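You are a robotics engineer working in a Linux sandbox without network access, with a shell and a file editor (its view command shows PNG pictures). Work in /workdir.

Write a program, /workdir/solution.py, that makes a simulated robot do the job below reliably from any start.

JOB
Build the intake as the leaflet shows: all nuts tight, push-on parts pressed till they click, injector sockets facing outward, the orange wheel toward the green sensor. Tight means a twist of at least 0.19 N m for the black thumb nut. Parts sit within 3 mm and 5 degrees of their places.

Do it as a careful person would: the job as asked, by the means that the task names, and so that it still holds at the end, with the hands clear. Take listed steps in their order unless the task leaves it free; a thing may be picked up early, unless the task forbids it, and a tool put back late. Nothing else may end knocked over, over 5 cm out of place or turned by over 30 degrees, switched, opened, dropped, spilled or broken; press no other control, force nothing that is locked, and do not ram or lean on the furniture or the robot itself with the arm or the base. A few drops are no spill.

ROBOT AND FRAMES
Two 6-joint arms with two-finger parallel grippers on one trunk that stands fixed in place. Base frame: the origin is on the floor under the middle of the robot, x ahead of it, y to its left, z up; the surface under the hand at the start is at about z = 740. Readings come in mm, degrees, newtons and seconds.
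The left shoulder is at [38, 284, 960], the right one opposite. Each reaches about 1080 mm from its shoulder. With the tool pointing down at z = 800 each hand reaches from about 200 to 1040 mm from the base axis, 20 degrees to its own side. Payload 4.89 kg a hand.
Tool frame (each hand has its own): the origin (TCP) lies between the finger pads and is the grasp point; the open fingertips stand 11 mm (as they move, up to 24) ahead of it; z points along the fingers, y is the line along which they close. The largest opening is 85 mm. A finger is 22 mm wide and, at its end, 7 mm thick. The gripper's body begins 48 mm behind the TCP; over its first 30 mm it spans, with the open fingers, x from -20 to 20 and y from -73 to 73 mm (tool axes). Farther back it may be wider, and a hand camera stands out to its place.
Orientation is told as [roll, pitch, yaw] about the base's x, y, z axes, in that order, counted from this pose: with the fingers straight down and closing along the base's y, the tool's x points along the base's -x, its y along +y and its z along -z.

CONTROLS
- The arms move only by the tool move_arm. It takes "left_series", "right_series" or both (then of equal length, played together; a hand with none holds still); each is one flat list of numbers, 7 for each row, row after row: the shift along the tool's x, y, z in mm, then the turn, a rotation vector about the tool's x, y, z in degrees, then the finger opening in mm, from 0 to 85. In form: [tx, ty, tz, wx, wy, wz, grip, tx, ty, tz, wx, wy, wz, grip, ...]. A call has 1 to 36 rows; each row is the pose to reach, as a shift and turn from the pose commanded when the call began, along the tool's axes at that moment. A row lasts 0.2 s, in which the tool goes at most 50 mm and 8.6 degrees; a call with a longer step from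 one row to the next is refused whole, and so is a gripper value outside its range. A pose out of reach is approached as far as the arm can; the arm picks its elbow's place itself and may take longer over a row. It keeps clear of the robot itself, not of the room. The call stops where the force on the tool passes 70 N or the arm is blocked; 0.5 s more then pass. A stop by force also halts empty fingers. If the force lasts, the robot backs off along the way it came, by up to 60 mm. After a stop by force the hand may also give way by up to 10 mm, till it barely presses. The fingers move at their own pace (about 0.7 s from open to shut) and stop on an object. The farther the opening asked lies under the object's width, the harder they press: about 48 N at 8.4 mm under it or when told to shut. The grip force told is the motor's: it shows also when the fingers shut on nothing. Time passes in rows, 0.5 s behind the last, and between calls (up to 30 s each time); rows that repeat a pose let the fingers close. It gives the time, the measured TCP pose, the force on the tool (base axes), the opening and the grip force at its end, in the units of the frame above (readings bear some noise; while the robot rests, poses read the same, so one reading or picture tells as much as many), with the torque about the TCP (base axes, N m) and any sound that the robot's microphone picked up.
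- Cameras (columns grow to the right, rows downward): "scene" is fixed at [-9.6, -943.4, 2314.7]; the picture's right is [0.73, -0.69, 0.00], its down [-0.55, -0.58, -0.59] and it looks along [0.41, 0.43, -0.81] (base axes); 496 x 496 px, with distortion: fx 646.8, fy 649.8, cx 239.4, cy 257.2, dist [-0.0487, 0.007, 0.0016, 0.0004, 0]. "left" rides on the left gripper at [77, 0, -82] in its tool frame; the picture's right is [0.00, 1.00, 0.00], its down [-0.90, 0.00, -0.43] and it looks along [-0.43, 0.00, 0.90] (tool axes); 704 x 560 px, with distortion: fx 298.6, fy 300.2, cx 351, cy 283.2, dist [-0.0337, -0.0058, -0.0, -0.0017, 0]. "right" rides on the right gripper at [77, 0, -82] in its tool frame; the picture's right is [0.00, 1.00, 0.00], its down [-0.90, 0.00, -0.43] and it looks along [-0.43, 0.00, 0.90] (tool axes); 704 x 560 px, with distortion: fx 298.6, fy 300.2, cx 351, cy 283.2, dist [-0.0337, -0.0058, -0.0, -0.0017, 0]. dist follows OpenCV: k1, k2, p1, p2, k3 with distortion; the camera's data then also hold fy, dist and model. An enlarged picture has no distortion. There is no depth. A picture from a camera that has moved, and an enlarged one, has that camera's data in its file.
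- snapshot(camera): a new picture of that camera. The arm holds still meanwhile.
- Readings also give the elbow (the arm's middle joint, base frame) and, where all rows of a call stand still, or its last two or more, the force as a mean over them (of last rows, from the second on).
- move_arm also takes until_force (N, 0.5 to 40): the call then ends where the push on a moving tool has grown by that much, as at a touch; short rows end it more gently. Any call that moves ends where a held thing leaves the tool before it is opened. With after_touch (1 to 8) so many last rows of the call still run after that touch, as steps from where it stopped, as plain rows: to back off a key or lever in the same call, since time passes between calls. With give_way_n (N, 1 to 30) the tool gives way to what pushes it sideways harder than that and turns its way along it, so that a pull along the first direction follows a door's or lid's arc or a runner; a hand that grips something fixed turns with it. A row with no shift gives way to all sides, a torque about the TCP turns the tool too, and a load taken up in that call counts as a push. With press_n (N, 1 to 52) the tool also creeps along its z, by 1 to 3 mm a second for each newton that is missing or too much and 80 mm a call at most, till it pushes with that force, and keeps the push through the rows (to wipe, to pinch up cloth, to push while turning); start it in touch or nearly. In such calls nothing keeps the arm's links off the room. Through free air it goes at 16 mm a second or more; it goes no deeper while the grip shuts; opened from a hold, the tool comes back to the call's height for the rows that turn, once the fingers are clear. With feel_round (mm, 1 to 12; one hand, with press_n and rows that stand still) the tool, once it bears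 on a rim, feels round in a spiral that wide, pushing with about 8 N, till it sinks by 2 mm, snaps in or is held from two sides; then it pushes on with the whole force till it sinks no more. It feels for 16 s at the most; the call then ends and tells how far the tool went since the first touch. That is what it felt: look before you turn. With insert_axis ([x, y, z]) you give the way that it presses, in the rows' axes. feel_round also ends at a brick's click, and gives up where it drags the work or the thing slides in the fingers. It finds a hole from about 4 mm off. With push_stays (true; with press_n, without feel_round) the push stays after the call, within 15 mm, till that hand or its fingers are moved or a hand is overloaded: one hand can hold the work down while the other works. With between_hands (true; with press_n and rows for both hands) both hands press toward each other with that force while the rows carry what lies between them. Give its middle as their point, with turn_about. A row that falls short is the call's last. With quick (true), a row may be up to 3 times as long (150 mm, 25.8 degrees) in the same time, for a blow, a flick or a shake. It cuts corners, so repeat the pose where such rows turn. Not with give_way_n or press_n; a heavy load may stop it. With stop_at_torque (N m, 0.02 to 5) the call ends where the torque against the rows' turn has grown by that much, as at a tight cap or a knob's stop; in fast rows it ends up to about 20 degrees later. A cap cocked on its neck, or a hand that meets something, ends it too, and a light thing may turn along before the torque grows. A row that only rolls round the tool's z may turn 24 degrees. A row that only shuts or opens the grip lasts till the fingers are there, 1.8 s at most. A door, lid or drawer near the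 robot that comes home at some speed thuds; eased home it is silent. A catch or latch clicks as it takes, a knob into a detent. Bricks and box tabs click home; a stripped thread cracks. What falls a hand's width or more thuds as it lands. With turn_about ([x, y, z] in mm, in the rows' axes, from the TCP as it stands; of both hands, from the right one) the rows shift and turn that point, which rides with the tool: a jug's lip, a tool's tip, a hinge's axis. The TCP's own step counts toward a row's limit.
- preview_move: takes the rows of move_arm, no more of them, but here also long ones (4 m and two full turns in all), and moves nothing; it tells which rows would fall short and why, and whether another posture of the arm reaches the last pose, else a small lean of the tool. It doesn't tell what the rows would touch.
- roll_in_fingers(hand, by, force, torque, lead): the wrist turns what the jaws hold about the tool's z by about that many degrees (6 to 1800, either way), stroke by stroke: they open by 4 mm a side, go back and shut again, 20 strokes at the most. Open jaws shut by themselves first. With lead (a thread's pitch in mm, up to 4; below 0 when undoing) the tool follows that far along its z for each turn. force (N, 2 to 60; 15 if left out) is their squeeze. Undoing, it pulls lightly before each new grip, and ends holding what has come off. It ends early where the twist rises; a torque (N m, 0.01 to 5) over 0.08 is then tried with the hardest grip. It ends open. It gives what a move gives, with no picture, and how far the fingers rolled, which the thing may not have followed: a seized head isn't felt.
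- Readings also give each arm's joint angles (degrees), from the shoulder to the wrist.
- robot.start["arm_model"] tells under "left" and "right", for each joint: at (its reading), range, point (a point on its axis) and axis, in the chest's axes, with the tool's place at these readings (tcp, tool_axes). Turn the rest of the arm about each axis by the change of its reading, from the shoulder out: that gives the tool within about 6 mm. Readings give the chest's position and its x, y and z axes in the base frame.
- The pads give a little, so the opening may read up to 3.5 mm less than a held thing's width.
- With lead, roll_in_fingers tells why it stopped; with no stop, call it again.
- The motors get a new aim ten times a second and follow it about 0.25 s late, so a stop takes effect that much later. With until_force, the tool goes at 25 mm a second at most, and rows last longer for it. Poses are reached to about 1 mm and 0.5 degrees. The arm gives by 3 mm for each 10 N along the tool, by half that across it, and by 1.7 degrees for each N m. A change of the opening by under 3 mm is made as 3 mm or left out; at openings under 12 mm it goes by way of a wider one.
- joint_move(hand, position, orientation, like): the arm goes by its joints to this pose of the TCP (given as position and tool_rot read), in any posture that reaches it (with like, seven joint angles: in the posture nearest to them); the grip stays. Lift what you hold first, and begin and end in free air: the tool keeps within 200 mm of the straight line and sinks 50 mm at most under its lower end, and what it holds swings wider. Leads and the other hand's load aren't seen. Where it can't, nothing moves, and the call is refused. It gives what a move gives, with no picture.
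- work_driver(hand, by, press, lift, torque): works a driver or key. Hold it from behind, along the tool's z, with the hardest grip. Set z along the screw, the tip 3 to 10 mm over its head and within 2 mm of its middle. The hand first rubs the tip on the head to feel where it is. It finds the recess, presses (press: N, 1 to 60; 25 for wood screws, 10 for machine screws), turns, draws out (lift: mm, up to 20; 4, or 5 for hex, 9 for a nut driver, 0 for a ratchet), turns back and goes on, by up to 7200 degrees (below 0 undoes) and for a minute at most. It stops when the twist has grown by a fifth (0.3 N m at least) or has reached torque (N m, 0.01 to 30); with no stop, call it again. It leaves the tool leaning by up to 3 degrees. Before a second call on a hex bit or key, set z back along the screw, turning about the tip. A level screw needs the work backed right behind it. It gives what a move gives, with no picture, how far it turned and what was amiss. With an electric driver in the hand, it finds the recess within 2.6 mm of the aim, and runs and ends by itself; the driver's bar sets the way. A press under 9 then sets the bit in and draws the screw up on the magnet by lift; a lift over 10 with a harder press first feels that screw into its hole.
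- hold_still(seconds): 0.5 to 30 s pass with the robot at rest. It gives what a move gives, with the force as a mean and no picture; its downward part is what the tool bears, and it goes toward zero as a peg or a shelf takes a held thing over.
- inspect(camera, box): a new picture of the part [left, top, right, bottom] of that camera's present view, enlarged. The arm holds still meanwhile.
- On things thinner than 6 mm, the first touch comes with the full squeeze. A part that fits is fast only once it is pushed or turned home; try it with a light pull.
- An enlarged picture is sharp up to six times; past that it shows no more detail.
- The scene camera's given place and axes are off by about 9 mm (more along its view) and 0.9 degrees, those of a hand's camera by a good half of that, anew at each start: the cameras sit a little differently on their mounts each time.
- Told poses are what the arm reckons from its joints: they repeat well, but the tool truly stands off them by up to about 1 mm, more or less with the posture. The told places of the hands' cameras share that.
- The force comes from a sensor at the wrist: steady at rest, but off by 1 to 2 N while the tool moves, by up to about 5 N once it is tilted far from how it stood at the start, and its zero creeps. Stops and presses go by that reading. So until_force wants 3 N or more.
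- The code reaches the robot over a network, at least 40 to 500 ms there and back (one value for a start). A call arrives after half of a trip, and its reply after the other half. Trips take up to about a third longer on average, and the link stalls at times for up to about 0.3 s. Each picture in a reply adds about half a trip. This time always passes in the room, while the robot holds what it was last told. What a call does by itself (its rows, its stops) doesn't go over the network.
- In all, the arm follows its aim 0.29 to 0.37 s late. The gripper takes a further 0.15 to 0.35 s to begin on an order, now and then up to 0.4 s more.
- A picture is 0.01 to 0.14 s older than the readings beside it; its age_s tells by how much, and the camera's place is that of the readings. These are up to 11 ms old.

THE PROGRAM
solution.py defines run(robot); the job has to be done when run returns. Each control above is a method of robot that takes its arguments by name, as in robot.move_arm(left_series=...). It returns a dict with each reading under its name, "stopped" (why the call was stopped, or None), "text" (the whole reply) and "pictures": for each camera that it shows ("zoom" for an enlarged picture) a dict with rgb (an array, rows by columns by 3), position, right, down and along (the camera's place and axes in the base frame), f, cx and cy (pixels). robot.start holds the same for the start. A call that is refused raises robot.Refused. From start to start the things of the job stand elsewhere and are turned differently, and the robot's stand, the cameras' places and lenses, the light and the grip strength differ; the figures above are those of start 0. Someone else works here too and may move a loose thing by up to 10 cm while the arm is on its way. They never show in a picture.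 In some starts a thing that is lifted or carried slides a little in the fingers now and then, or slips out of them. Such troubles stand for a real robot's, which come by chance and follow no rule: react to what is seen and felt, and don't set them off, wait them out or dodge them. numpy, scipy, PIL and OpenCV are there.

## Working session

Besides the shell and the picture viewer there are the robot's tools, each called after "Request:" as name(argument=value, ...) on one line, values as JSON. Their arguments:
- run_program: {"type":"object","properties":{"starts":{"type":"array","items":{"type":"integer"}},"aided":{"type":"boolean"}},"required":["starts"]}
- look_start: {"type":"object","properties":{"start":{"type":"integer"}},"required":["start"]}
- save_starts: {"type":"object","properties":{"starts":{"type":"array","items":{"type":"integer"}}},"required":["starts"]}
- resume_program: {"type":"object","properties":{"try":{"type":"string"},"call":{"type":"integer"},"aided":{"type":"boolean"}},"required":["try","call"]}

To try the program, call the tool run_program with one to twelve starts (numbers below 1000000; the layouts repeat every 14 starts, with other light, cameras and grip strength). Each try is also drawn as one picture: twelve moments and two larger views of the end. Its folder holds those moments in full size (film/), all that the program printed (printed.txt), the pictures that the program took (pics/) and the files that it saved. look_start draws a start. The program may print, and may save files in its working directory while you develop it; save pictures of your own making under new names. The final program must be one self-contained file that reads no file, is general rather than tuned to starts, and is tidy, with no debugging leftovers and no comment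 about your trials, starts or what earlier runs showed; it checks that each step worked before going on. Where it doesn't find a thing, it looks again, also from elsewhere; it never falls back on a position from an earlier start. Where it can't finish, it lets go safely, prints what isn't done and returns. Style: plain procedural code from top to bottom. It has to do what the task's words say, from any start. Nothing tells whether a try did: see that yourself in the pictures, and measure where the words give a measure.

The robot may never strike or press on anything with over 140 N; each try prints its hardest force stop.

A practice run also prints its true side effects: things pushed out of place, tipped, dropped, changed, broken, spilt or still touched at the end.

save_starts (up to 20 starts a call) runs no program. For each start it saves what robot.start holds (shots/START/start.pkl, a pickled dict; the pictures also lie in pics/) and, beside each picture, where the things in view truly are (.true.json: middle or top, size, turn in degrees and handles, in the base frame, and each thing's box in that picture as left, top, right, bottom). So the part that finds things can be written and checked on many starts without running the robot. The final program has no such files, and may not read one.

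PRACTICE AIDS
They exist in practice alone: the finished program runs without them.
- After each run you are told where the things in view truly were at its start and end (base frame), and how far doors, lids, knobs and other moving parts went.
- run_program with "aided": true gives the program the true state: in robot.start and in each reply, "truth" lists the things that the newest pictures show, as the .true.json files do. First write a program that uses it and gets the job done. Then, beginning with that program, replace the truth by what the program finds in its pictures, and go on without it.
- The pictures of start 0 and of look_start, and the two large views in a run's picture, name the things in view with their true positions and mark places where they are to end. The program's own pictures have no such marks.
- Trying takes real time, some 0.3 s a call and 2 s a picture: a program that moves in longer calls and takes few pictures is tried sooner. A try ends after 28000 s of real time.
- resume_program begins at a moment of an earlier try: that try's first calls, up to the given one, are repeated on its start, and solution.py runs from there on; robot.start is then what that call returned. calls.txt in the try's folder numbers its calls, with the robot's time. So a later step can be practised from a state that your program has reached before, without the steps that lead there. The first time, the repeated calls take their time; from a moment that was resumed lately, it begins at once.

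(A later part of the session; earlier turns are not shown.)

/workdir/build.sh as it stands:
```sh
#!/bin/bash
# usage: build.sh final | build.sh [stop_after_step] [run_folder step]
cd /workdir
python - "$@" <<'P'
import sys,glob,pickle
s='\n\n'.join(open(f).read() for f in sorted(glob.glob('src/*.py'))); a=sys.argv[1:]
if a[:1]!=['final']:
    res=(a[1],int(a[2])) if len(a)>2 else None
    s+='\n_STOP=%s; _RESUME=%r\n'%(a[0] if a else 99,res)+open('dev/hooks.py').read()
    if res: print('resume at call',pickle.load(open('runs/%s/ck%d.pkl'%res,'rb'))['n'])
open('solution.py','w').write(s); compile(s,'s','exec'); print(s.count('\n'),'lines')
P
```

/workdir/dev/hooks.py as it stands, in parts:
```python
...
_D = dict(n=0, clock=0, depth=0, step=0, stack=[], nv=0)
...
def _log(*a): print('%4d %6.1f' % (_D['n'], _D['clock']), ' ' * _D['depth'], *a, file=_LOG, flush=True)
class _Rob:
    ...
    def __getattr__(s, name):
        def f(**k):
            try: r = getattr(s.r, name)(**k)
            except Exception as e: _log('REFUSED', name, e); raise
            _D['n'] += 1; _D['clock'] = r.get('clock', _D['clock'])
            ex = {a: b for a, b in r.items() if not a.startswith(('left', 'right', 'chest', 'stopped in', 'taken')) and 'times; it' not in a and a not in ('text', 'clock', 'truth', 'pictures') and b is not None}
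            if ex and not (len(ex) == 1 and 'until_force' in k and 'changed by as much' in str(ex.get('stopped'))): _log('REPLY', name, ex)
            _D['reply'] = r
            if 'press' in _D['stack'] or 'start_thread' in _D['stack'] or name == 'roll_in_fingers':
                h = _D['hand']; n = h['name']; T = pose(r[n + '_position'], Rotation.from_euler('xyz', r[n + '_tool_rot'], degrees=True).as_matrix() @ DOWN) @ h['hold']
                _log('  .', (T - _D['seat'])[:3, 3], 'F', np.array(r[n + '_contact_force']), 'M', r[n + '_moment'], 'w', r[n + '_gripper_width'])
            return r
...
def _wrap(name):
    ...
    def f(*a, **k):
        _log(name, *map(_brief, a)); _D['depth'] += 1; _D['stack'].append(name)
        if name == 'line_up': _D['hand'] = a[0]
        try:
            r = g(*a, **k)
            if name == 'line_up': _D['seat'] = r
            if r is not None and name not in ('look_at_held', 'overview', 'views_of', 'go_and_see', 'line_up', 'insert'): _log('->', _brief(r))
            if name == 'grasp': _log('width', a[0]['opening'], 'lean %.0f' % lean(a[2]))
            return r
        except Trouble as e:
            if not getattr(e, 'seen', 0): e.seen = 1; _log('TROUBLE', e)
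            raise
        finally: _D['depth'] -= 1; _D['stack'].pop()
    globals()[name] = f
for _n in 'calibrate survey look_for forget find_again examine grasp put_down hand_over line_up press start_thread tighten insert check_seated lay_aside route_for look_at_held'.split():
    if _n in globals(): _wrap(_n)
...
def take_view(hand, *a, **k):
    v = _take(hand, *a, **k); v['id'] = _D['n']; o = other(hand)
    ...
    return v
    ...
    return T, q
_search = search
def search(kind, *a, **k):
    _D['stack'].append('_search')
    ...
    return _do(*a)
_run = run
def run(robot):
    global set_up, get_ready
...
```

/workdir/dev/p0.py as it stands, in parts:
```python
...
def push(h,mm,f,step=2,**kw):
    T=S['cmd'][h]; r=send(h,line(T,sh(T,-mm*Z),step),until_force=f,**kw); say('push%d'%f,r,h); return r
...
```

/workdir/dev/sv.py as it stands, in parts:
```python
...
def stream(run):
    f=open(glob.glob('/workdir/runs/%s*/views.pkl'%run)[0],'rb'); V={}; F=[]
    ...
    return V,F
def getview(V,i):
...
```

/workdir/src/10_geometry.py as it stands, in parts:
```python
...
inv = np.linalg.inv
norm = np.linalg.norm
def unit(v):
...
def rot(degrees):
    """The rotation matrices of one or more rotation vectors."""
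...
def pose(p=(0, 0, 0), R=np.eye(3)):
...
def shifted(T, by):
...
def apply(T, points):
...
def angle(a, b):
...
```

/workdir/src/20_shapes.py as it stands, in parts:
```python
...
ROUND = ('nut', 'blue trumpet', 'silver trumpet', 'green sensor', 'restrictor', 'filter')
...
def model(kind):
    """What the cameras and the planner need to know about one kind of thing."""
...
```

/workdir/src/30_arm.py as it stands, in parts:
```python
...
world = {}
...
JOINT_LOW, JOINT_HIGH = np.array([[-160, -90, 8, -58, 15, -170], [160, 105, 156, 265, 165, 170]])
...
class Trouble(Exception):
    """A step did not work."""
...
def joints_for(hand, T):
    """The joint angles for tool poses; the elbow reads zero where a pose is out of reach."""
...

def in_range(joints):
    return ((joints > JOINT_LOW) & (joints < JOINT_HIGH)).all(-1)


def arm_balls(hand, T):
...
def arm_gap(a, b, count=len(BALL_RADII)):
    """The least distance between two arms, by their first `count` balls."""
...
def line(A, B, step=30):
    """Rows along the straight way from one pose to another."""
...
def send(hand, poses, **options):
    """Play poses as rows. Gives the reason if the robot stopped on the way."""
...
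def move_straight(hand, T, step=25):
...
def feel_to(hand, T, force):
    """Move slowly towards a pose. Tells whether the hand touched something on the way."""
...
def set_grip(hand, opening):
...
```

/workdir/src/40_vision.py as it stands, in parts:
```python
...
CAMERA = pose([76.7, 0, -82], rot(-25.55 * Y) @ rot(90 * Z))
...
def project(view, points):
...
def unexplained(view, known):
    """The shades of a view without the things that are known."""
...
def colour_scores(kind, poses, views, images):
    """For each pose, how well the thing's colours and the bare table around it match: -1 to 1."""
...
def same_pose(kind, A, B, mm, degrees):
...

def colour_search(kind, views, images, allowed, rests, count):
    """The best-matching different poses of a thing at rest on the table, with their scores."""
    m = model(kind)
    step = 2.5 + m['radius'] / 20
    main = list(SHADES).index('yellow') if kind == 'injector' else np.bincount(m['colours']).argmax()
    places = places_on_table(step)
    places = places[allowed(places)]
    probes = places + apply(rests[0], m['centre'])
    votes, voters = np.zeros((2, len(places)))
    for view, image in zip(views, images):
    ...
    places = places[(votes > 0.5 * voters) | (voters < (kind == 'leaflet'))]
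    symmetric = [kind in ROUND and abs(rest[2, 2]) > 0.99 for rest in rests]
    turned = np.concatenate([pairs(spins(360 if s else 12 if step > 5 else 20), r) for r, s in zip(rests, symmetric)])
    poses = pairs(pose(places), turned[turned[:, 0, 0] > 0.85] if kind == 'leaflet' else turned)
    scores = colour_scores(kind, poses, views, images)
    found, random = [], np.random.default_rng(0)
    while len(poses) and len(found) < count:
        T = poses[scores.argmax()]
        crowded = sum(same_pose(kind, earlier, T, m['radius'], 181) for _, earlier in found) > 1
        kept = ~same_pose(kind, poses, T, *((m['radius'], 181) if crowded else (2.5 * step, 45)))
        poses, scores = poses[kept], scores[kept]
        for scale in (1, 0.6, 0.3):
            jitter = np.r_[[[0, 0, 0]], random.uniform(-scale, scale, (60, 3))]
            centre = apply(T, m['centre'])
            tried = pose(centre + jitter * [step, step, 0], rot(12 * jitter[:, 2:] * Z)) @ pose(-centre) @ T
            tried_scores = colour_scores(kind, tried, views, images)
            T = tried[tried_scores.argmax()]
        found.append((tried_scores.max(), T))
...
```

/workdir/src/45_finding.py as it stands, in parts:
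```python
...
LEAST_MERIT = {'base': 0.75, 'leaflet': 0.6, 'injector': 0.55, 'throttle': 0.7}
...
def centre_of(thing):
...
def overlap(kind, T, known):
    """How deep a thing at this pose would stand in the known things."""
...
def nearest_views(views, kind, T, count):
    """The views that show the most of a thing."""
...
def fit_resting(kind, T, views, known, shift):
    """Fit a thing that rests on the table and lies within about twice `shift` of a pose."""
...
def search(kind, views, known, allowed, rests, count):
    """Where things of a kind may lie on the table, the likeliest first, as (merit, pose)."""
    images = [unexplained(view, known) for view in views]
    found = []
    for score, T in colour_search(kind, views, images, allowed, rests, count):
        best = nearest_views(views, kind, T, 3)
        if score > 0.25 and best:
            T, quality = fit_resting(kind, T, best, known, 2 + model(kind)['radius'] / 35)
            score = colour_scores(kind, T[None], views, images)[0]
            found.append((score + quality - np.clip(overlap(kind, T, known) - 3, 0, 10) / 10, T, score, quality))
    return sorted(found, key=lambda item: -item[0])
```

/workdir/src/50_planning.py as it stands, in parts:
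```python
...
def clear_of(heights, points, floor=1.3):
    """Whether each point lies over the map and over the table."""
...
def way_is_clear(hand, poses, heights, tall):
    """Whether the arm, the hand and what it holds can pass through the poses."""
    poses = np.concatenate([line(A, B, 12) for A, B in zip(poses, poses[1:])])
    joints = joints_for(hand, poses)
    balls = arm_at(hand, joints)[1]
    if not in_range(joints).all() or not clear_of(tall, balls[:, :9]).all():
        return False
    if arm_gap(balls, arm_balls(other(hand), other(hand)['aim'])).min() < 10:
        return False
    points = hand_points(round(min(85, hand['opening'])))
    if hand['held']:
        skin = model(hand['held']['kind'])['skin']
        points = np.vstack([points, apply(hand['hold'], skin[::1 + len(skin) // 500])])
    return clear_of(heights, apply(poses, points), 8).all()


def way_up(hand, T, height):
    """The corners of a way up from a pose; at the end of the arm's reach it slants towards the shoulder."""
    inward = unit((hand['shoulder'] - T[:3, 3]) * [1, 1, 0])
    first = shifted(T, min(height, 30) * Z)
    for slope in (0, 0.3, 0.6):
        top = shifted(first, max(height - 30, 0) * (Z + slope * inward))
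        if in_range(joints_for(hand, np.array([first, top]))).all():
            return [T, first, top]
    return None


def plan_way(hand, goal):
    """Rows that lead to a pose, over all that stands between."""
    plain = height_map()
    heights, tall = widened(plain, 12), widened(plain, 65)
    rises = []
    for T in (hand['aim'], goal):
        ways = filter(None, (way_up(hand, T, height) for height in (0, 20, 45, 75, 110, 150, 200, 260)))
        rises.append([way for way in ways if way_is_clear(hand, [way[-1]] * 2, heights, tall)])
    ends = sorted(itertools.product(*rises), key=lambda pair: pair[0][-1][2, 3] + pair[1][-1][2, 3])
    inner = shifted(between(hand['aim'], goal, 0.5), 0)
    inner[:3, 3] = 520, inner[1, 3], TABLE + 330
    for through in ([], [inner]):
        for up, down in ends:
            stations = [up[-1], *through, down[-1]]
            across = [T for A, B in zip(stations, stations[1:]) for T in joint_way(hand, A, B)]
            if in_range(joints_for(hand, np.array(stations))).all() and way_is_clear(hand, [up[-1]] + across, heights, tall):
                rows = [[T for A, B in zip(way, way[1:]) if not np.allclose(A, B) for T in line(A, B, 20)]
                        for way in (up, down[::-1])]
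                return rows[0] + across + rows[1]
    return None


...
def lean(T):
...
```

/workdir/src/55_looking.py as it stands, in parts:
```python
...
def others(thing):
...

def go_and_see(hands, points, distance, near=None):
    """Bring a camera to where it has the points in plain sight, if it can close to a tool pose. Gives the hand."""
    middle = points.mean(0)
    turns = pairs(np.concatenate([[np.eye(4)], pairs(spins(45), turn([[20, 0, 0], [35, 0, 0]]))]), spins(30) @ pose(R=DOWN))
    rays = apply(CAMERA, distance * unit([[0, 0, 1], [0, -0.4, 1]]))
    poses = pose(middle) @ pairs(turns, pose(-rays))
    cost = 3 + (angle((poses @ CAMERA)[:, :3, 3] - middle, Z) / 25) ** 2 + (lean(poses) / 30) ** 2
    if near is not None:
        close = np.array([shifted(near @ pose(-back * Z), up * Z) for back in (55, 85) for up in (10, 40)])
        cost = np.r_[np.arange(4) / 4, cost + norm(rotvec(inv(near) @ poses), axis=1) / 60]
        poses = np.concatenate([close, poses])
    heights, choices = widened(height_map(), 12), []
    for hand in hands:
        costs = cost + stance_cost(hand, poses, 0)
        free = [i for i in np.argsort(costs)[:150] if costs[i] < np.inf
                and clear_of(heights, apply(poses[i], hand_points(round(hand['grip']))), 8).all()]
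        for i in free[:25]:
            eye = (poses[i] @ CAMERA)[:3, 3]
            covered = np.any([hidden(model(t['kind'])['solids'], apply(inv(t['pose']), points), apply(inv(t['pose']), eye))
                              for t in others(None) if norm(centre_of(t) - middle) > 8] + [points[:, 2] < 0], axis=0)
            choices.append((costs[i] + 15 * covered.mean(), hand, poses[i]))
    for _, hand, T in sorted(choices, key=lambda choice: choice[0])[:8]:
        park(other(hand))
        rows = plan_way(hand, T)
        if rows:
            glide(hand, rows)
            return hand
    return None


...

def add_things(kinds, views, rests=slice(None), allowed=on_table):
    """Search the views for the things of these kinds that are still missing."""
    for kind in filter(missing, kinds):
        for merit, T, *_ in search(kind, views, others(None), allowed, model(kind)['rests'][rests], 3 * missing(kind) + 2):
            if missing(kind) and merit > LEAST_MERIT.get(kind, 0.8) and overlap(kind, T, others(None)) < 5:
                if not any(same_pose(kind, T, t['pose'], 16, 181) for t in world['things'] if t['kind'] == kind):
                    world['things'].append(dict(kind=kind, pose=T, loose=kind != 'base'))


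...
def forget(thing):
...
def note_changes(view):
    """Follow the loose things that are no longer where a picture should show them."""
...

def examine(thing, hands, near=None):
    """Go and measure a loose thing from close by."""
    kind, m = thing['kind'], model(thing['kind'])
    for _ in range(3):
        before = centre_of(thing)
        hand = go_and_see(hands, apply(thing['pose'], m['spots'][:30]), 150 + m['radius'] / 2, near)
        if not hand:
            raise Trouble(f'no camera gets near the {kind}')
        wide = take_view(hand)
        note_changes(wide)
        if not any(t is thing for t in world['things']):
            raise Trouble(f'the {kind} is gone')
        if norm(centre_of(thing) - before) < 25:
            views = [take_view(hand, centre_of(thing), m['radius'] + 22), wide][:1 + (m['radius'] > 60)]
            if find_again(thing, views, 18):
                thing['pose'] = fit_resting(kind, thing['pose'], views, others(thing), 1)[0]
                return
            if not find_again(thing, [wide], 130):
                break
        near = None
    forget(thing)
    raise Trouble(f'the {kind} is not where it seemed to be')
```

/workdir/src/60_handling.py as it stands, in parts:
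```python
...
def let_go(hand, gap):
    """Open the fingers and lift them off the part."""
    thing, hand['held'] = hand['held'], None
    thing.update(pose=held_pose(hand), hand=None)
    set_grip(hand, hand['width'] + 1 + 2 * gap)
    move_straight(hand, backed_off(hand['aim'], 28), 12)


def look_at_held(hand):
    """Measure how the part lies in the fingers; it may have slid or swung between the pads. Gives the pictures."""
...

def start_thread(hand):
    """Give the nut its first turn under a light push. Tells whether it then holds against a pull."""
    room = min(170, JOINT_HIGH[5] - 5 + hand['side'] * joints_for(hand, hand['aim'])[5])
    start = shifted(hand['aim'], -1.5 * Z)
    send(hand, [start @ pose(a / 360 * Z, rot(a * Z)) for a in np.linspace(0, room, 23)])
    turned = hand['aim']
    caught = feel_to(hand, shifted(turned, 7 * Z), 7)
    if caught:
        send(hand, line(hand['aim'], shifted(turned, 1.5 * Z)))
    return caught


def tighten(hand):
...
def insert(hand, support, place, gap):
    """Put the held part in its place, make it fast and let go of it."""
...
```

View /workdir/v/a.png

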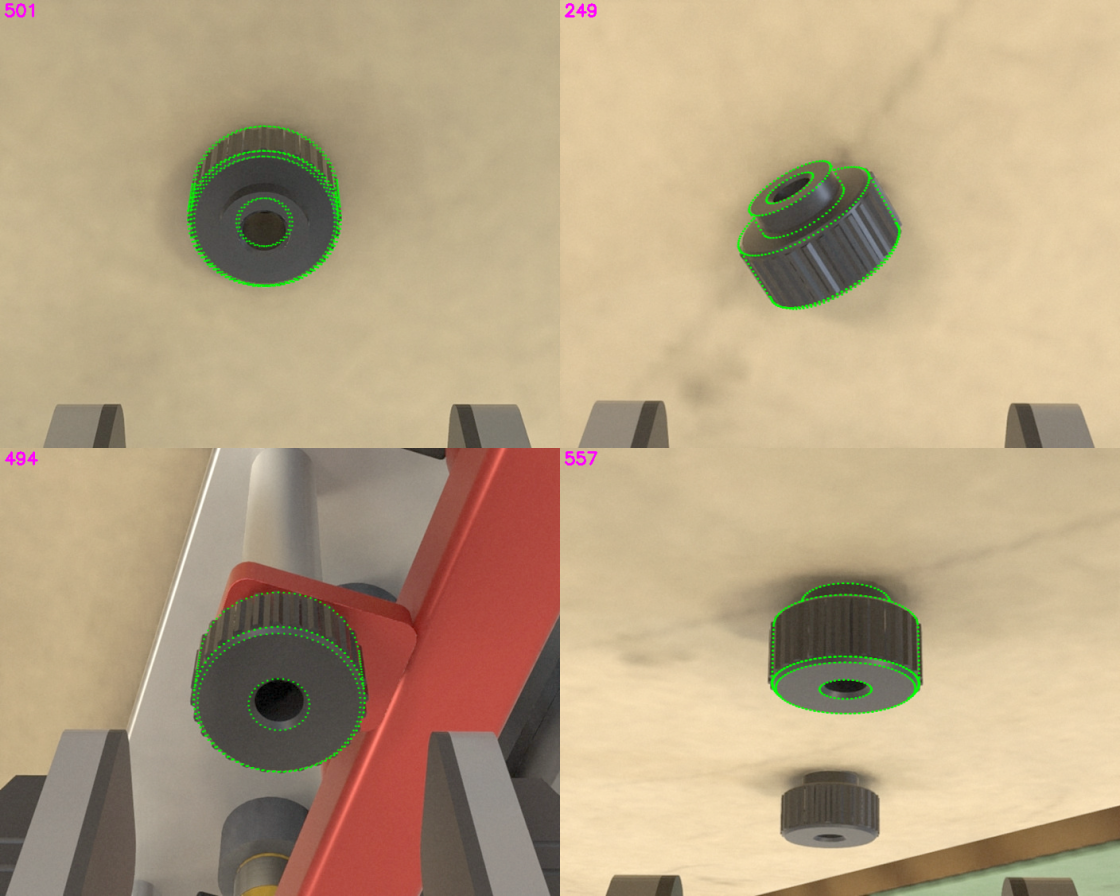

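```bash
cd /workdir && cat > /tmp/t1.py <<'P'
import sys; __name__='x'
exec(open('/workdir/dev/sv.py').read())
V,F=stream('014'); v=getview(V,562)
hs=[dict(name=n,side=s,shoulder=np.array([60,420*s,960]),held=None,grip=35,opening=35) for n,s in (('left',1),('right',-1))]
world['hands']=hs; hs[1]['aim']=v['tool']; hs[0]['aim']=v['other'][1]
h=hs[1]; print(h['aim'][:3,3],joints_for(h,h['aim']),hs[0]['aim'][:3,3],arm_gap(arm_balls(h,h['aim']),arm_balls(hs[0],hs[0]['aim'])))
for ht in (0,20,45,75,110):
    w=way_up(h,h['aim'],ht); print(ht,w and joints_for(h,w[-1]))
for i in (235,249,264,279,294,309,337,351,373,401,429,459,474,501,511,517):
    v=getview(V,i); th=min([t for t in v['things'] if t['kind']=='nut' and not t.get('hand')],key=lambda t:norm(project(v,centre_of(t))-[352,280])); c=centre_of(th); out=[]
    for rest in model('nut')['rests']:
        r=search('nut',[v],others(th),lambda p:norm((p-c)[:,:2],axis=1)<18,rest[None],2); out.append('%.2f(%.2f+%.2f)'%(r[0][0],r[0][2],r[0][3]) if r else '-')
    print(i,out)
P
python /tmp/t1.py
```

```text
[564.69 345.48 832.94] [48.17 78.39  7.3  85.64 89.9  -4.93] [ 439.1  560.  1069.3] 130.25444465951173
0 None
20 None
45 None
75 None
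110 None
235 ['1.55(0.79+0.76)', '1.22(0.76+0.47)', '1.28(0.83+0.45)']
249 ['0.93(0.48+0.45)', '1.03(0.56+0.47)', '1.33(0.62+0.71)']
264 ['1.54(0.79+0.75)', '1.19(0.74+0.45)', '1.24(0.84+0.40)']
279 ['0.95(0.51+0.44)', '0.99(0.53+0.46)', '1.03(0.65+0.39)']
294 ['1.53(0.79+0.74)', '1.22(0.78+0.44)', '1.32(0.86+0.46)']
309 ['0.94(0.47+0.47)', '1.08(0.60+0.48)', '0.88(0.50+0.38)']
337 ['1.07(0.66+0.41)', '0.99(0.55+0.43)', '1.19(0.74+0.46)']
351 ['1.43(0.74+0.69)', '1.37(0.76+0.61)', '1.29(0.83+0.46)']
373 ['0.92(0.49+0.44)', '1.01(0.54+0.47)', '1.03(0.53+0.49)']
401 ['0.95(0.51+0.44)', '0.95(0.48+0.48)', '1.36(0.64+0.72)']
429 ['0.85(0.37+0.48)', '0.80(0.36+0.44)', '0.83(0.27+0.57)']
459 ['1.28(0.77+0.51)', '1.11(0.70+0.41)', '1.64(0.82+0.82)']
474 ['1.57(0.83+0.74)', '1.21(0.74+0.46)', '1.24(0.85+0.40)']
501 ['1.33(0.64+0.69)', '1.28(0.65+0.63)', '1.20(0.73+0.48)']
511 ['1.54(0.77+0.77)', '1.23(0.76+0.47)', '1.26(0.79+0.47)']
517 ['1.63(0.74+0.89)', '1.25(0.69+0.56)', '1.12(0.64+0.48)']
```

```bash
cd /workdir && cat > dev/ed.py <<'P'
def sub(f,a,b):
    f='/workdir/'+f; s=open(f).read(); assert s.count(a)==1,(f,a,s.count(a)); open(f,'w').write(s.replace(a,b))
def func(f,name,new):
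    import re
    f='/workdir/'+f; s=open(f).read(); m=re.search(r'^def %s\(.*?(?=^\S|\Z)'%name,s,re.S|re.M); assert m,name
    tail=m.group(0)[len(m.group(0).rstrip('\n')):]
    open(f,'w').write(s[:m.start()]+(new.strip('\n')+tail if new else '')+s[m.end():])
P
python - <<'P'
import sys; sys.path.insert(0,'dev')
from ed import *
sub('src/40_vision.py',"def colour_search(kind, views, images, allowed, rests, count):\n    \"\"\"The best-matching different poses of a thing at rest on the table, with their scores.\"\"\"","def colour_search(kind, views, images, allowed, rests, count, per_place):\n    \"\"\"The best-matching different poses of a thing at rest on the table, with their scores.\"\"\"")
sub('src/40_vision.py',"for _, earlier in found) > 1\n","for _, earlier in found) + 1 >= per_place\n")
sub('src/40_vision.py',"    return sorted(found, key=lambda item: -item[0])\n","    return found\n")
func('src/45_finding.py','search','''
def ranked(kind, guesses, views, images, known):
    """Fit guessed poses by their edges. Gives (merit, pose) for each, the likeliest first."""
    found = []
    for T in guesses:
        best = nearest_views(views, kind, T, 3)
        if best:
            T, quality = fit_resting(kind, T, best, known, 2 + model(kind)['radius'] / 35)
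            score = colour_scores(kind, T[None], views, images)[0]
            found.append((score + quality - np.clip(overlap(kind, T, known) - 3, 0, 10) / 10, T))
    return sorted(found, key=lambda item: -item[0])


def search(kind, views, known, rests, count):
    """Where things of a kind may lie on the table."""
    images = [unexplained(view, known) for view in views]
    guesses = colour_search(kind, views, images, on_table, rests, count, 3)
    return ranked(kind, [T for score, T in guesses if score > 0.25], views, images, known)


def search_near(thing, views, known, reach):
    """How a thing may lie close to where it was, trying each way in which it can rest."""
    kind, centre = thing['kind'], centre_of(thing)
    images = [unexplained(view, known) for view in views]
    guesses = []
    for rest in model(kind)['rests']:
        count = 1 if kind in ROUND and abs(rest[2, 2]) > 0.99 else 7 if kind == 'nut' else 3
        guesses += colour_search(kind, views, images, lambda p: norm((p - centre)[:, :2], axis=1) < reach, [rest], count, count)
    least = max([0.25] + [score - 0.22 for score, _ in guesses])
    return ranked(kind, [thing['pose']] + [T for score, T in guesses if score > least], views, images, known)
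''')
sub('src/55_looking.py',"def add_things(kinds, views, rests=slice(None), allowed=on_table):","def add_things(kinds, views, rests=slice(None)):")
sub('src/55_looking.py',"for merit, T, *_ in search(kind, views, others(None), allowed, model","for merit, T in search(kind, views, others(None), model")
func('src/55_looking.py','find_again','''
def find_again(thing, views, reach):
    """Search for a thing near the place where it was. Gives by how much its pose beats other ones; 0 if not found."""
    kind, found = thing['kind'], search_near(thing, views, others(thing), reach)
    if not found or found[0][0] < LEAST_MERIT.get(kind, 0.8):
        return 0
    best, thing['pose'] = found[0]
    return best - max([0] + [merit for merit, T in found if not same_pose(kind, T, thing['pose'], 5, 20)]) + 1e-6
''')
func('src/55_looking.py','examine','''
def examine(thing, hands, near=None):
    """Go and measure a loose thing from close by; from more sides while it is in doubt how it lies."""
    kind, m, views = thing['kind'], model(thing['kind']), []
    for looks in range(1, 5):
        before = centre_of(thing)
        hand = go_and_see(hands, apply(thing['pose'], m['spots'][:30]), 150 + m['radius'] / 2, near, views)
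        if not hand:
            break
        wide, near = take_view(hand), None
        note_changes(wide)
        if not any(t is thing for t in world['things']):
            raise Trouble(f'the {kind} is gone')
        if norm(centre_of(thing) - before) > 25:
            views = []
            continue
        views += [take_view(hand, centre_of(thing), m['radius'] + 22), wide][:1 + (m['radius'] > 60)]
        margin = find_again(thing, views, 18)
        if margin > 0.15 or margin and looks >= 3:
            thing['pose'] = fit_resting(kind, thing['pose'], views, others(thing), 1)[0]
            return
        if not margin:
            views = []
            if not find_again(thing, [wide], 130):
                break
    forget(thing)
    raise Trouble(f'the {kind} is not where it seemed to be')
''')
sub('src/55_looking.py','''def go_and_see(hands, points, distance, near=None):
    """Bring a camera to where it has the points in plain sight, if it can close to a tool pose. Gives the hand."""''','''def go_and_see(hands, points, distance, near=None, earlier=()):
    """Bring a camera to where it has the points in plain sight, and give its hand.

    If it can, it stays `near` a tool pose, or looks from another side than the `earlier` views did.
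    """''')
sub('src/55_looking.py',"""    cost = 3 + (angle((poses @ CAMERA)[:, :3, 3] - middle, Z) / 25) ** 2 + (lean(poses) / 30) ** 2
""","""    sights = (poses @ CAMERA)[:, :3, 3] - middle
    cost = 3 + ((angle(sights, Z) - 55 * bool(earlier)) / 25) ** 2 + (lean(poses) / 30) ** 2
    for view in earlier:
        cost += 10 * (angle(sights, view['camera'][:3, 3] - middle) < 45)
""")
# joint limits: some slack on the way
func('src/30_arm.py','in_range','''
def in_range(joints, slack=0):
    return ((joints > JOINT_LOW - slack) & (joints < JOINT_HIGH + slack)).all(-1)
''')
sub('src/50_planning.py',"if not in_range(joints).all() or not clear_of(tall","if not in_range(joints, 5).all() or not clear_of(tall")
func('src/50_planning.py','way_up','''
def way_up(hand, T, height):
    """The corners of a way up from a pose; at the end of the arm's reach it slants towards the shoulder."""
    inward = unit((hand['shoulder'] - T[:3, 3]) * [1, 1, 0])
    for early, late in ((0, 0), (0, 0.3), (0, 0.6), (0.3, 0.6)):
        first = shifted(T, min(height, 30) * (Z + early * inward))
        top = shifted(first, max(height - 30, 0) * (Z + late * inward))
        if in_range(joints_for(hand, np.array([first, top])), 2 + 10 * early).all():
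            return [T, first, top]
    return None
''')
sub('src/50_planning.py',"if in_range(joints_for(hand, np.array(stations))).all() and way_is_clear","if in_range(joints_for(hand, np.array(stations)), 5).all() and way_is_clear")
# nut: turn about its own axis, then centre the open hand
func('src/60_handling.py','start_thread','''
def start_thread(hand):
    """Give the nut its first turn under a light push. Tells whether it then holds against a pull."""
    room = min(170, JOINT_HIGH[5] - 5 + hand['side'] * joints_for(hand, hand['aim'])[5])
    nut = pose((hand['aim'] @ hand['hold'])[:3, 3])
    send(hand, [nut @ pose(-(1.5 + a / 360) * Z, rot(-a * Z)) @ inv(nut) @ hand['aim'] for a in np.linspace(0, room, 23)])
    turned = hand['aim']
    caught = feel_to(hand, shifted(turned, 7 * Z), 7)
    if caught:
        send(hand, line(hand['aim'], shifted(turned, 1.5 * Z)))
    return caught
''')
sub('src/60_handling.py','''    thing, hand['held'] = hand['held'], None
    for _ in range(5):
''','''    thing, hand['held'] = hand['held'], None
    set_grip(hand, hand['width'] + 9)
    aside = apply(hand['hold'], 9.6 * Z)[0] * X
    move_straight(hand, hand['aim'] @ pose(aside))
    hand['hold'] = shifted(hand['hold'], -aside)
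    for _ in range(5):
''')
# hooks: compact press traces, go on after a failed step
sub('dev/hooks.py',"""                _log('  .', (T - _D['seat'])[:3, 3], 'F', np.array(r[n + '_contact_force']), 'M', r[n + '_moment'], 'w', r[n + '_gripper_width'])""",
"""                d = (T - _D['seat'])[:3, 3]; F = r[n + '_contact_force']
                if 'press' in _D['stack']: _D.setdefault('tr', []).append(('%.1f/%.0f' % (d[2], F[2])) + ('!' + r['heard'] if r.get('heard') else '')); _D['lat'] = max(_D.get('lat', (0,)), (norm(F[:2]), str(d[:2]), str(np.array(F[:2]))))
                else: _log('  .', d, 'F', np.array(F), 'M', r[n + '_moment'], 'w', r[n + '_gripper_width'])""")
sub('dev/hooks.py',"            if name == 'line_up': _D['seat'] = r\n","            if name == 'line_up': _D['seat'] = r\n            if name == 'press': _log('PRESS', ' '.join(_D.pop('tr', [])), 'lat', *_D.pop('lat', (0,))[1:])\n")
sub('dev/hooks.py',"if ex and not (","if 'press' in _D['stack']: ex.pop('heard', 0)\n            if ex and not (")
func('dev/hooks.py','search','''
def ranked(kind, *a, **k):
    _D['stack'].append('_search')
    try: r = _search(kind, *a, **k)
    finally: _D['stack'].pop()
    _log('search', kind, [v.get('id') for v in a[1]][-3:], len(r), ' '.join('%.2f@%.0f,%.0f/%.0f' % (x[0], *apply(x[1], model(kind)['centre'])[:2], angle(x[1][:3, 2], Z)) for x in r[:5])); return r
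''')
sub('dev/hooks.py',"_search = search\n","_search = ranked\n")
sub('dev/hooks.py',"_run = run\n","""_keep = keep_trying
def keep_trying(action, *a):
    ok = _keep(action, *a)
    if not ok: _log('FAILED', a); print('FAILED', a)
    return ok or action is do_step
_run = run
""")
P
cat > dev/rep.py <<'P'
# rep.py run_prefix [level] : short report of runs
import sys,glob,re
for f in sorted(sum([glob.glob('/workdir/runs/%s*/log.txt'%p) for p in sys.argv[1].split(',')],[])):
    print('#####',f.split('/')[-2]); pat=sys.argv[2] if len(sys.argv)>2 else 'TROUBLE|FAILED|REFUSED|END|Error|thud|crack|forget'
    step=''
    for l in open(f):
        m=re.search(r'=== STEP (\d+ \w+)',l)
        if m: step=m.group(1)
        if re.search(pat,l): print('[%s]'%step,re.sub(r'\s+',' ',l.strip())[:260])
P
cat > /tmp/t1.py <<'P'
import sys; __name__='x'
exec(open('/workdir/dev/sv.py').read())
V,F=stream('014')
for i in (235,249,279,309,337,351,373,429,501,511,517):
    v=getview(V,i); th=min([t for t in v['things'] if t['kind']=='nut' and not t.get('hand')],key=lambda t:norm(project(v,centre_of(t))-[352,280])); t0=time.time()
    r=search_near(th,[v],others(th),18); print(i,len(r),['%.2f/%.0f'%(a,angle(T[:3,2],Z)) for a,T in r[:4]],'%.2f'%find_again(th,[v],18),'%.1fs'%((time.time()-t0)/2))
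V,F=stream('013')
for i in (37,47,88,129,168,206):
    v=getview(V,i); th=min([t for t in v['things'] if t['kind'] in('injector','rail') and not t.get('hand')],key=lambda t:norm(project(v,centre_of(t))-[352,280])); t0=time.time()
    r=search_near(th,[v],others(th),18); print(i,len(r),['%.2f/%.0f'%(a,angle(T[:3,2],Z)) for a,T in r[:4]],'%.2f'%find_again(th,[v],18),'%.1fs'%((time.time()-t0)/2))
P
python /tmp/t1.py
```

```text
235 10 ['1.54/0', '1.53/1', '1.32/90', '1.28/90'] 0.22 1.5s
249 9 ['1.33/90', '1.20/90', '1.09/90', '1.06/90'] 0.13 1.2s
279 10 ['1.38/90', '1.26/90', '1.03/90', '1.01/90'] 0.12 1.4s
309 10 ['1.38/90', '1.24/90', '1.04/90', '1.04/90'] 0.14 1.3s
337 10 ['1.42/90', '1.19/90', '1.18/90', '1.12/90'] 0.22 1.4s
351 10 ['1.43/0', '1.42/0', '1.36/180', '1.29/90'] 0.07 1.3s
373 9 ['1.03/90', '1.02/90', '1.02/90', '1.01/90'] 0.01 1.2s
429 9 ['0.85/0', '0.84/90', '0.83/90', '0.81/0'] 0.01 1.2s
501 10 ['1.34/0', '1.31/0', '1.28/180', '1.20/90'] 0.06 1.3s
511 10 ['1.52/0', '1.52/0', '1.26/90', '1.25/90'] 0.26 1.3s
517 10 ['1.61/0', '1.25/180', '1.12/90', '1.10/90'] 0.36 1.4s
37 8 ['1.46/90', '1.45/90', '1.30/89', '1.28/90'] 0.46 1.2s
47 5 ['1.47/90', '1.43/90', '1.42/91', '1.38/92'] 1.47 0.8s
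88 10 ['1.44/80', '1.41/80', '1.38/79', '0.98/106'] 0.47 1.6s
129 7 ['1.50/90', '1.48/90', '1.46/90', '1.43/89'] 0.51 1.1s
168 7 ['1.47/90', '1.46/90', '1.44/90', '1.39/89'] 0.50 1.0s
206 3 ['1.53/0', '1.52/0', '0.84/91'] 0.69 0.4s
```

```bash
cd /workdir && ./build.sh 99
```

```text
1769 lines
```

Request:
run_program(starts=[14,17,18,19,20])

```text
start 14: the program ran to its end; ended at 4648 s after 1738 calls; force stops 0; side effects: in restrictor on the floor; picture: runs/015_start14/film.png
truly, at the start (base frame, mm): red fuel rail middle [731.0, 72.0, 754.0], turned 174.0 degrees; carbon plenum cover middle [572.0, -169.0, 769.0], turned -86.0 degrees; short silver trumpet middle [592.0, -531.0, 758.0], turned -136.0 degrees; long blue trumpet middle [890.0, -217.0, 767.0], turned 80.0 degrees; long blue trumpet middle [785.0, -599.0, 767.0], turned 171.0 degrees; short silver trumpet middle [729.0, -381.0, 758.0], turned 158.0 degrees; fuel injector middle [807.0, 349.0, 748.0], turned 69.0 degrees; fuel injector middle [626.0, 191.0, 748.0], turned -109.0 degrees; fuel injector middle [948.0, 189.0, 748.0], turned -108.0 degrees; fuel injector middle [665.0, -113.0, 750.0], turned 148.0 degrees; black thumb nut middle [535.0, 140.0, 747.0], turned -81.0 degrees; black thumb nut middle [723.0, 295.0, 747.0], turned -29.0 degrees; black thumb nut middle [795.0, 252.0, 747.0], turned 17.0 degrees; black thumb nut middle [600.0, 318.0, 747.0], turned -80.0 degrees; grey pressure sensor middle [588.0, -404.0, 750.0], turned -29.0 degrees; green temperature sensor middle [736.0, -658.0, 749.0], turned 163.0 degrees
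truly, at the end (base frame, mm): red fuel rail middle [726.0, -25.0, 775.0], turned -178.0 degrees; carbon plenum cover middle [807.0, -170.0, 831.0], turned -90.0 degrees; fuel injector middle [725.0, -138.0, 782.0], turned -90.0 degrees; fuel injector middle [725.0, -202.0, 782.0], turned -91.0 degrees; fuel injector middle [725.0, -266.0, 782.0], turned -91.0 degrees; fuel injector middle [725.0, -75.0, 782.0], turned -82.0 degrees; black thumb nut middle [702.0, -106.0, 834.0], turned 8.0 degrees; black thumb nut middle [702.0, -234.0, 834.0], turned 47.0 degrees; black thumb nut middle [792.0, -338.0, 813.0], turned -34.0 degrees; black thumb nut middle [792.0, -2.0, 813.0], turned -46.0 degrees; grey pressure sensor middle [807.0, -88.0, 860.0], turned 90.0 degrees; green temperature sensor middle [807.0, -252.0, 860.0], turned -49.0 degrees; throttle body middle [808.0, -174.0, 868.0], turned -89.0 degrees; red air filter middle [880.0, -566.0, 767.0], turned -173.0 degrees
Trouble: the rail slipped out
Trouble: no rail is to be seen
Trouble: no rail is to be seen
Trouble: no rail is to be seen
Trouble: no rail is to be seen
Trouble: no rail is to be seen
Trouble: no rail is to be seen
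Trouble: no rail is to be seen
FAILED ('rail', 'base', (-78, 0, 60))
Trouble: the nut slipped out
Trouble: the fingers missed the silver trumpet
Trouble: the nut slipped out
Trouble: the restrictor slipped out
Trouble: no restrictor is to be seen
Trouble: no restrictor is to be seen
Trouble: no restrictor is to be seen
Trouble: no restrictor is to be seen
Trouble: no restrictor is to be seen
Trouble: no restrictor is to be seen
Trouble: no restrictor is to be seen
FAILED ('restrictor', 'cover', (0, 0, 48))
Trouble: the throttle does not sit right
Trouble: the throttle is not where it seemed to be
Trouble: no throttle is to be seen
Trouble: no throttle is to be seen
Trouble: no throttle is to be seen
Trouble: no throttle is to be seen
Trouble: no throttle is to be seen
Trouble: no throttle is to be seen
FAILED ('throttle', 'cover', (0, 0, 101))
Trouble: the fingers missed the filter
Trouble: the fingers missed the filter
Trouble: the fingers missed the filter
Trouble: the fingers missed the filter
Trouble: the fingers missed the filter
Trouble: the fingers missed the filter
Trouble: the fingers missed the filter
Trouble: the fingers missed the filter
FAILED ('filter', 'cover', (0, 0, 128))
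The intake is built.

start 17: the program ran to its end; ended at 2684 s after 1001 calls; force stops 0; side effects: none; picture: runs/015_start17/film.png
truly, at the start (base frame, mm): red fuel rail middle [724.0, 132.0, 754.0], turned 165.0 degrees; carbon plenum cover middle [549.0, -146.0, 769.0], turned -84.0 degrees; short silver trumpet middle [754.0, -648.0, 758.0], turned -88.0 degrees; long blue trumpet middle [840.0, -415.0, 767.0], turned 134.0 degrees; long blue trumpet middle [559.0, -555.0, 767.0], turned 72.0 degrees; short silver trumpet middle [599.0, -374.0, 758.0], turned -88.0 degrees; fuel injector middle [949.0, 273.0, 748.0], turned -52.0 degrees; fuel injector middle [545.0, 339.0, 748.0], turned -159.0 degrees; fuel injector middle [783.0, 365.0, 748.0], turned 90.0 degrees; fuel injector middle [795.0, 295.0, 748.0], turned 101.0 degrees; black thumb nut middle [509.0, 83.0, 747.0], turned -38.0 degrees; black thumb nut middle [720.0, 311.0, 747.0], turned -149.0 degrees; black thumb nut middle [530.0, 216.0, 747.0], turned -175.0 degrees; black thumb nut middle [491.0, 286.0, 747.0], turned 134.0 degrees; grey pressure sensor middle [491.0, -432.0, 750.0], turned -132.0 degrees; green temperature sensor middle [676.0, -500.0, 749.0], turned -153.0 degrees
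truly, at the end (base frame, mm): red fuel rail middle [667.0, -128.0, 813.0], turned -90.0 degrees; carbon plenum cover middle [758.0, -120.0, 831.0], turned -90.0 degrees; fuel injector middle [675.0, -215.0, 782.0], turned -97.0 degrees; fuel injector middle [675.0, -24.0, 782.0], turned -90.0 degrees; fuel injector middle [675.0, -88.0, 782.0], turned -89.0 degrees; fuel injector middle [675.0, -152.0, 782.0], turned -90.0 degrees; black thumb nut middle [652.0, -184.0, 834.0], turned 31.0 degrees; black thumb nut middle [742.0, -288.0, 813.0], turned -106.0 degrees; black thumb nut middle [742.0, 48.0, 813.0], turned -97.0 degrees; black thumb nut middle [652.0, -56.0, 834.0], turned -169.0 degrees; grey pressure sensor middle [751.0, -38.0, 863.0], turned -90.0 degrees; white restrictor middle [758.0, -120.0, 881.0], turned -29.0 degrees; throttle body middle [758.0, -125.0, 920.0], turned -91.0 degrees; red air filter middle [861.0, -534.0, 767.0], turned -132.0 degrees
Trouble: the injector does not sit right
Trouble: the injector is not where it seemed to be
Trouble: no injector is to be seen
Trouble: no injector is to be seen
Trouble: no injector is to be seen
Trouble: no injector is to be seen
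Trouble: no injector is to be seen
Trouble: no injector is to be seen
FAILED ('injector', 'base', (-78, -96, 16))
Trouble: the fingers missed the filter
Trouble: the fingers missed the filter
Trouble: the fingers missed the filter
Trouble: the fingers missed the filter
Trouble: the fingers missed the filter
Trouble: the fingers missed the filter
Trouble: the fingers missed the filter
Trouble: the fingers missed the filter
FAILED ('filter', 'cover', (0, 0, 128))
The intake is built.

start 18: the program ran to its end; ended at 1960 s after 664 calls; force stops 0; side effects: none; picture: runs/015_start18/film.png
truly, at the start (base frame, mm): red fuel rail middle [665.0, 239.0, 754.0], turned 180.0 degrees; carbon plenum cover middle [546.0, -20.0, 769.0], turned -90.0 degrees; short silver trumpet middle [850.0, -310.0, 758.0], turned 95.0 degrees; long blue trumpet middle [844.0, -95.0, 767.0], turned -133.0 degrees; long blue trumpet middle [815.0, -430.0, 767.0], turned -79.0 degrees; short silver trumpet middle [588.0, -426.0, 758.0], turned 172.0 degrees; fuel injector middle [464.0, 291.0, 748.0], turned -66.0 degrees; fuel injector middle [564.0, 490.0, 748.0], turned 125.0 degrees; fuel injector middle [842.0, 459.0, 748.0], turned -105.0 degrees; fuel injector middle [902.0, 274.0, 748.0], turned -133.0 degrees; black thumb nut middle [512.0, 227.0, 747.0], turned -7.0 degrees; black thumb nut middle [687.0, 182.0, 747.0], turned 176.0 degrees; black thumb nut middle [550.0, 318.0, 747.0], turned -110.0 degrees; black thumb nut middle [718.0, 427.0, 747.0], turned 19.0 degrees; grey pressure sensor middle [609.0, -270.0, 750.0], turned 26.0 degrees; green temperature sensor middle [611.0, -319.0, 749.0], turned -155.0 degrees
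truly, at the end (base frame, mm): red fuel rail middle [666.0, -29.0, 813.0], turned -90.0 degrees; carbon plenum cover middle [757.0, -21.0, 831.0], turned -90.0 degrees; fuel injector middle [675.0, 76.0, 782.0], turned -90.0 degrees; fuel injector middle [675.0, 12.0, 782.0], turned -91.0 degrees; fuel injector middle [675.0, -52.0, 782.0], turned -90.0 degrees; fuel injector middle [675.0, -116.0, 782.0], turned -90.0 degrees; black thumb nut middle [652.0, 44.0, 834.0], turned 73.0 degrees; black thumb nut middle [742.0, -188.0, 813.0], turned 177.0 degrees; black thumb nut middle [652.0, -84.0, 834.0], turned -52.0 degrees; black thumb nut middle [742.0, 148.0, 813.0], turned 80.0 degrees; grey pressure sensor middle [757.0, 61.0, 860.0], turned 90.0 degrees; green temperature sensor middle [757.0, -103.0, 860.0], turned 4.0 degrees; white restrictor middle [757.0, -21.0, 881.0], turned -169.0 degrees; throttle body middle [757.0, -25.0, 920.0], turned -91.0 degrees; red air filter middle [692.0, -331.0, 767.0], turned 175.0 degrees
Trouble: the fingers missed the filter
Trouble: the fingers missed the filter
Trouble: the fingers missed the filter
Trouble: the fingers missed the filter
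Trouble: the fingers missed the filter
Trouble: the fingers missed the filter
Trouble: the fingers missed the filter
Trouble: the fingers missed the filter
FAILED ('filter', 'cover', (0, 0, 128))
The intake is built.

start 19: the program ran to its end; ended at 1941 s after 681 calls; force stops 0; side effects: none; picture: runs/015_start19/film.png
truly, at the start (base frame, mm): red fuel rail middle [665.0, 389.0, 754.0], turned 180.0 degrees; carbon plenum cover middle [532.0, 142.0, 769.0], turned -92.0 degrees; short silver trumpet middle [859.0, -109.0, 758.0], turned -91.0 degrees; long blue trumpet middle [875.0, 67.0, 767.0], turned -77.0 degrees; long blue trumpet middle [590.0, -375.0, 767.0], turned -86.0 degrees; short silver trumpet middle [712.0, -269.0, 758.0], turned -71.0 degrees; fuel injector middle [569.0, 467.0, 748.0], turned 60.0 degrees; fuel injector middle [834.0, 179.0, 748.0], turned -35.0 degrees; fuel injector middle [819.0, 336.0, 748.0], turned 13.0 degrees; fuel injector middle [579.0, 563.0, 748.0], turned 149.0 degrees; black thumb nut middle [854.0, 258.0, 747.0], turned 141.0 degrees; black thumb nut middle [616.0, 251.0, 747.0], turned 113.0 degrees; black thumb nut middle [624.0, 141.0, 747.0], turned 143.0 degrees; black thumb nut middle [846.0, 563.0, 747.0], turned -167.0 degrees; grey pressure sensor middle [605.0, -275.0, 750.0], turned -44.0 degrees; green temperature sensor middle [540.0, -144.0, 749.0], turned 61.0 degrees
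truly, at the end (base frame, mm): red fuel rail middle [666.0, 122.0, 813.0], turned -90.0 degrees; carbon plenum cover middle [757.0, 129.0, 831.0], turned -90.0 degrees; fuel injector middle [675.0, 162.0, 782.0], turned -90.0 degrees; fuel injector middle [675.0, 34.0, 782.0], turned -90.0 degrees; fuel injector middle [675.0, 98.0, 782.0], turned -89.0 degrees; fuel injector middle [675.0, 226.0, 782.0], turned -89.0 degrees; black thumb nut middle [742.0, 298.0, 813.0], turned -94.0 degrees; black thumb nut middle [652.0, 194.0, 834.0], turned 179.0 degrees; black thumb nut middle [742.0, -38.0, 813.0], turned 40.0 degrees; black thumb nut middle [652.0, 66.0, 834.0], turned -118.0 degrees; grey pressure sensor middle [751.0, 210.0, 863.0], turned -79.0 degrees; green temperature sensor middle [757.0, 47.0, 860.0], turned -67.0 degrees; white restrictor middle [757.0, 129.0, 881.0], turned 0.0 degrees; throttle body middle [757.0, 125.0, 920.0], turned -88.0 degrees; red air filter middle [761.0, -151.0, 767.0], turned 61.0 degrees; injector block middle [718.0, 475.0, 747.0], turned -90.0 degrees
Trouble: the fingers missed the filter
Trouble: the fingers missed the filter
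Trouble: the fingers missed the filter
Trouble: the fingers missed the filter
Trouble: the fingers missed the filter
Trouble: the fingers missed the filter
Trouble: the fingers missed the filter
Trouble: the fingers missed the filter
FAILED ('filter', 'cover', (0, 0, 128))
The intake is built.

start 20: the program ran to its end; ended at 1892 s after 664 calls; force stops 0; side effects: none; picture: runs/015_start20/film.png
truly, at the start (base frame, mm): red fuel rail middle [799.0, 106.0, 754.0], turned 176.0 degrees; carbon plenum cover middle [678.0, -137.0, 769.0], turned -86.0 degrees; short silver trumpet middle [952.0, -291.0, 758.0], turned 26.0 degrees; long blue trumpet middle [953.0, -507.0, 767.0], turned 28.0 degrees; long blue trumpet middle [729.0, -378.0, 767.0], turned -138.0 degrees; short silver trumpet middle [821.0, -395.0, 758.0], turned 97.0 degrees; fuel injector middle [618.0, 329.0, 748.0], turned 46.0 degrees; fuel injector middle [891.0, 328.0, 748.0], turned 124.0 degrees; fuel injector middle [790.0, 259.0, 748.0], turned -103.0 degrees; fuel injector middle [828.0, 31.0, 750.0], turned 18.0 degrees; black thumb nut middle [643.0, 186.0, 747.0], turned -84.0 degrees; black thumb nut middle [631.0, 92.0, 747.0], turned -52.0 degrees; black thumb nut middle [1049.0, 125.0, 747.0], turned -153.0 degrees; black thumb nut middle [711.0, 293.0, 747.0], turned 71.0 degrees; grey pressure sensor middle [756.0, -493.0, 750.0], turned -38.0 degrees; green temperature sensor middle [809.0, -486.0, 749.0], turned -134.0 degrees
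truly, at the end (base frame, mm): red fuel rail middle [766.0, -179.0, 813.0], turned -90.0 degrees; carbon plenum cover middle [857.0, -171.0, 831.0], turned -90.0 degrees; fuel injector middle [775.0, -266.0, 782.0], turned -90.0 degrees; fuel injector middle [775.0, -138.0, 782.0], turned -89.0 degrees; fuel injector middle [775.0, -74.0, 782.0], turned -89.0 degrees; fuel injector middle [775.0, -202.0, 782.0], turned -90.0 degrees; black thumb nut middle [752.0, -234.0, 834.0], turned -46.0 degrees; black thumb nut middle [752.0, -106.0, 834.0], turned 17.0 degrees; black thumb nut middle [842.0, -338.0, 813.0], turned 175.0 degrees; black thumb nut middle [842.0, -2.0, 813.0], turned 77.0 degrees; grey pressure sensor middle [857.0, -89.0, 860.0], turned -90.0 degrees; green temperature sensor middle [857.0, -253.0, 860.0], turned -27.0 degrees; white restrictor middle [857.0, -171.0, 881.0], turned -23.0 degrees; throttle body middle [857.0, -175.0, 920.0], turned -91.0 degrees; red air filter middle [663.0, -483.0, 767.0], turned 139.0 degrees
Trouble: the fingers missed the injector
Trouble: the fingers missed the filter
Trouble: the fingers missed the filter
Trouble: the fingers missed the filter
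Trouble: the fingers missed the filter
Trouble: the fingers missed the filter
Trouble: the fingers missed the filter
Trouble: the fingers missed the filter
Trouble: the fingers missed the filter
FAILED ('filter', 'cover', (0, 0, 128))
The intake is built.
```

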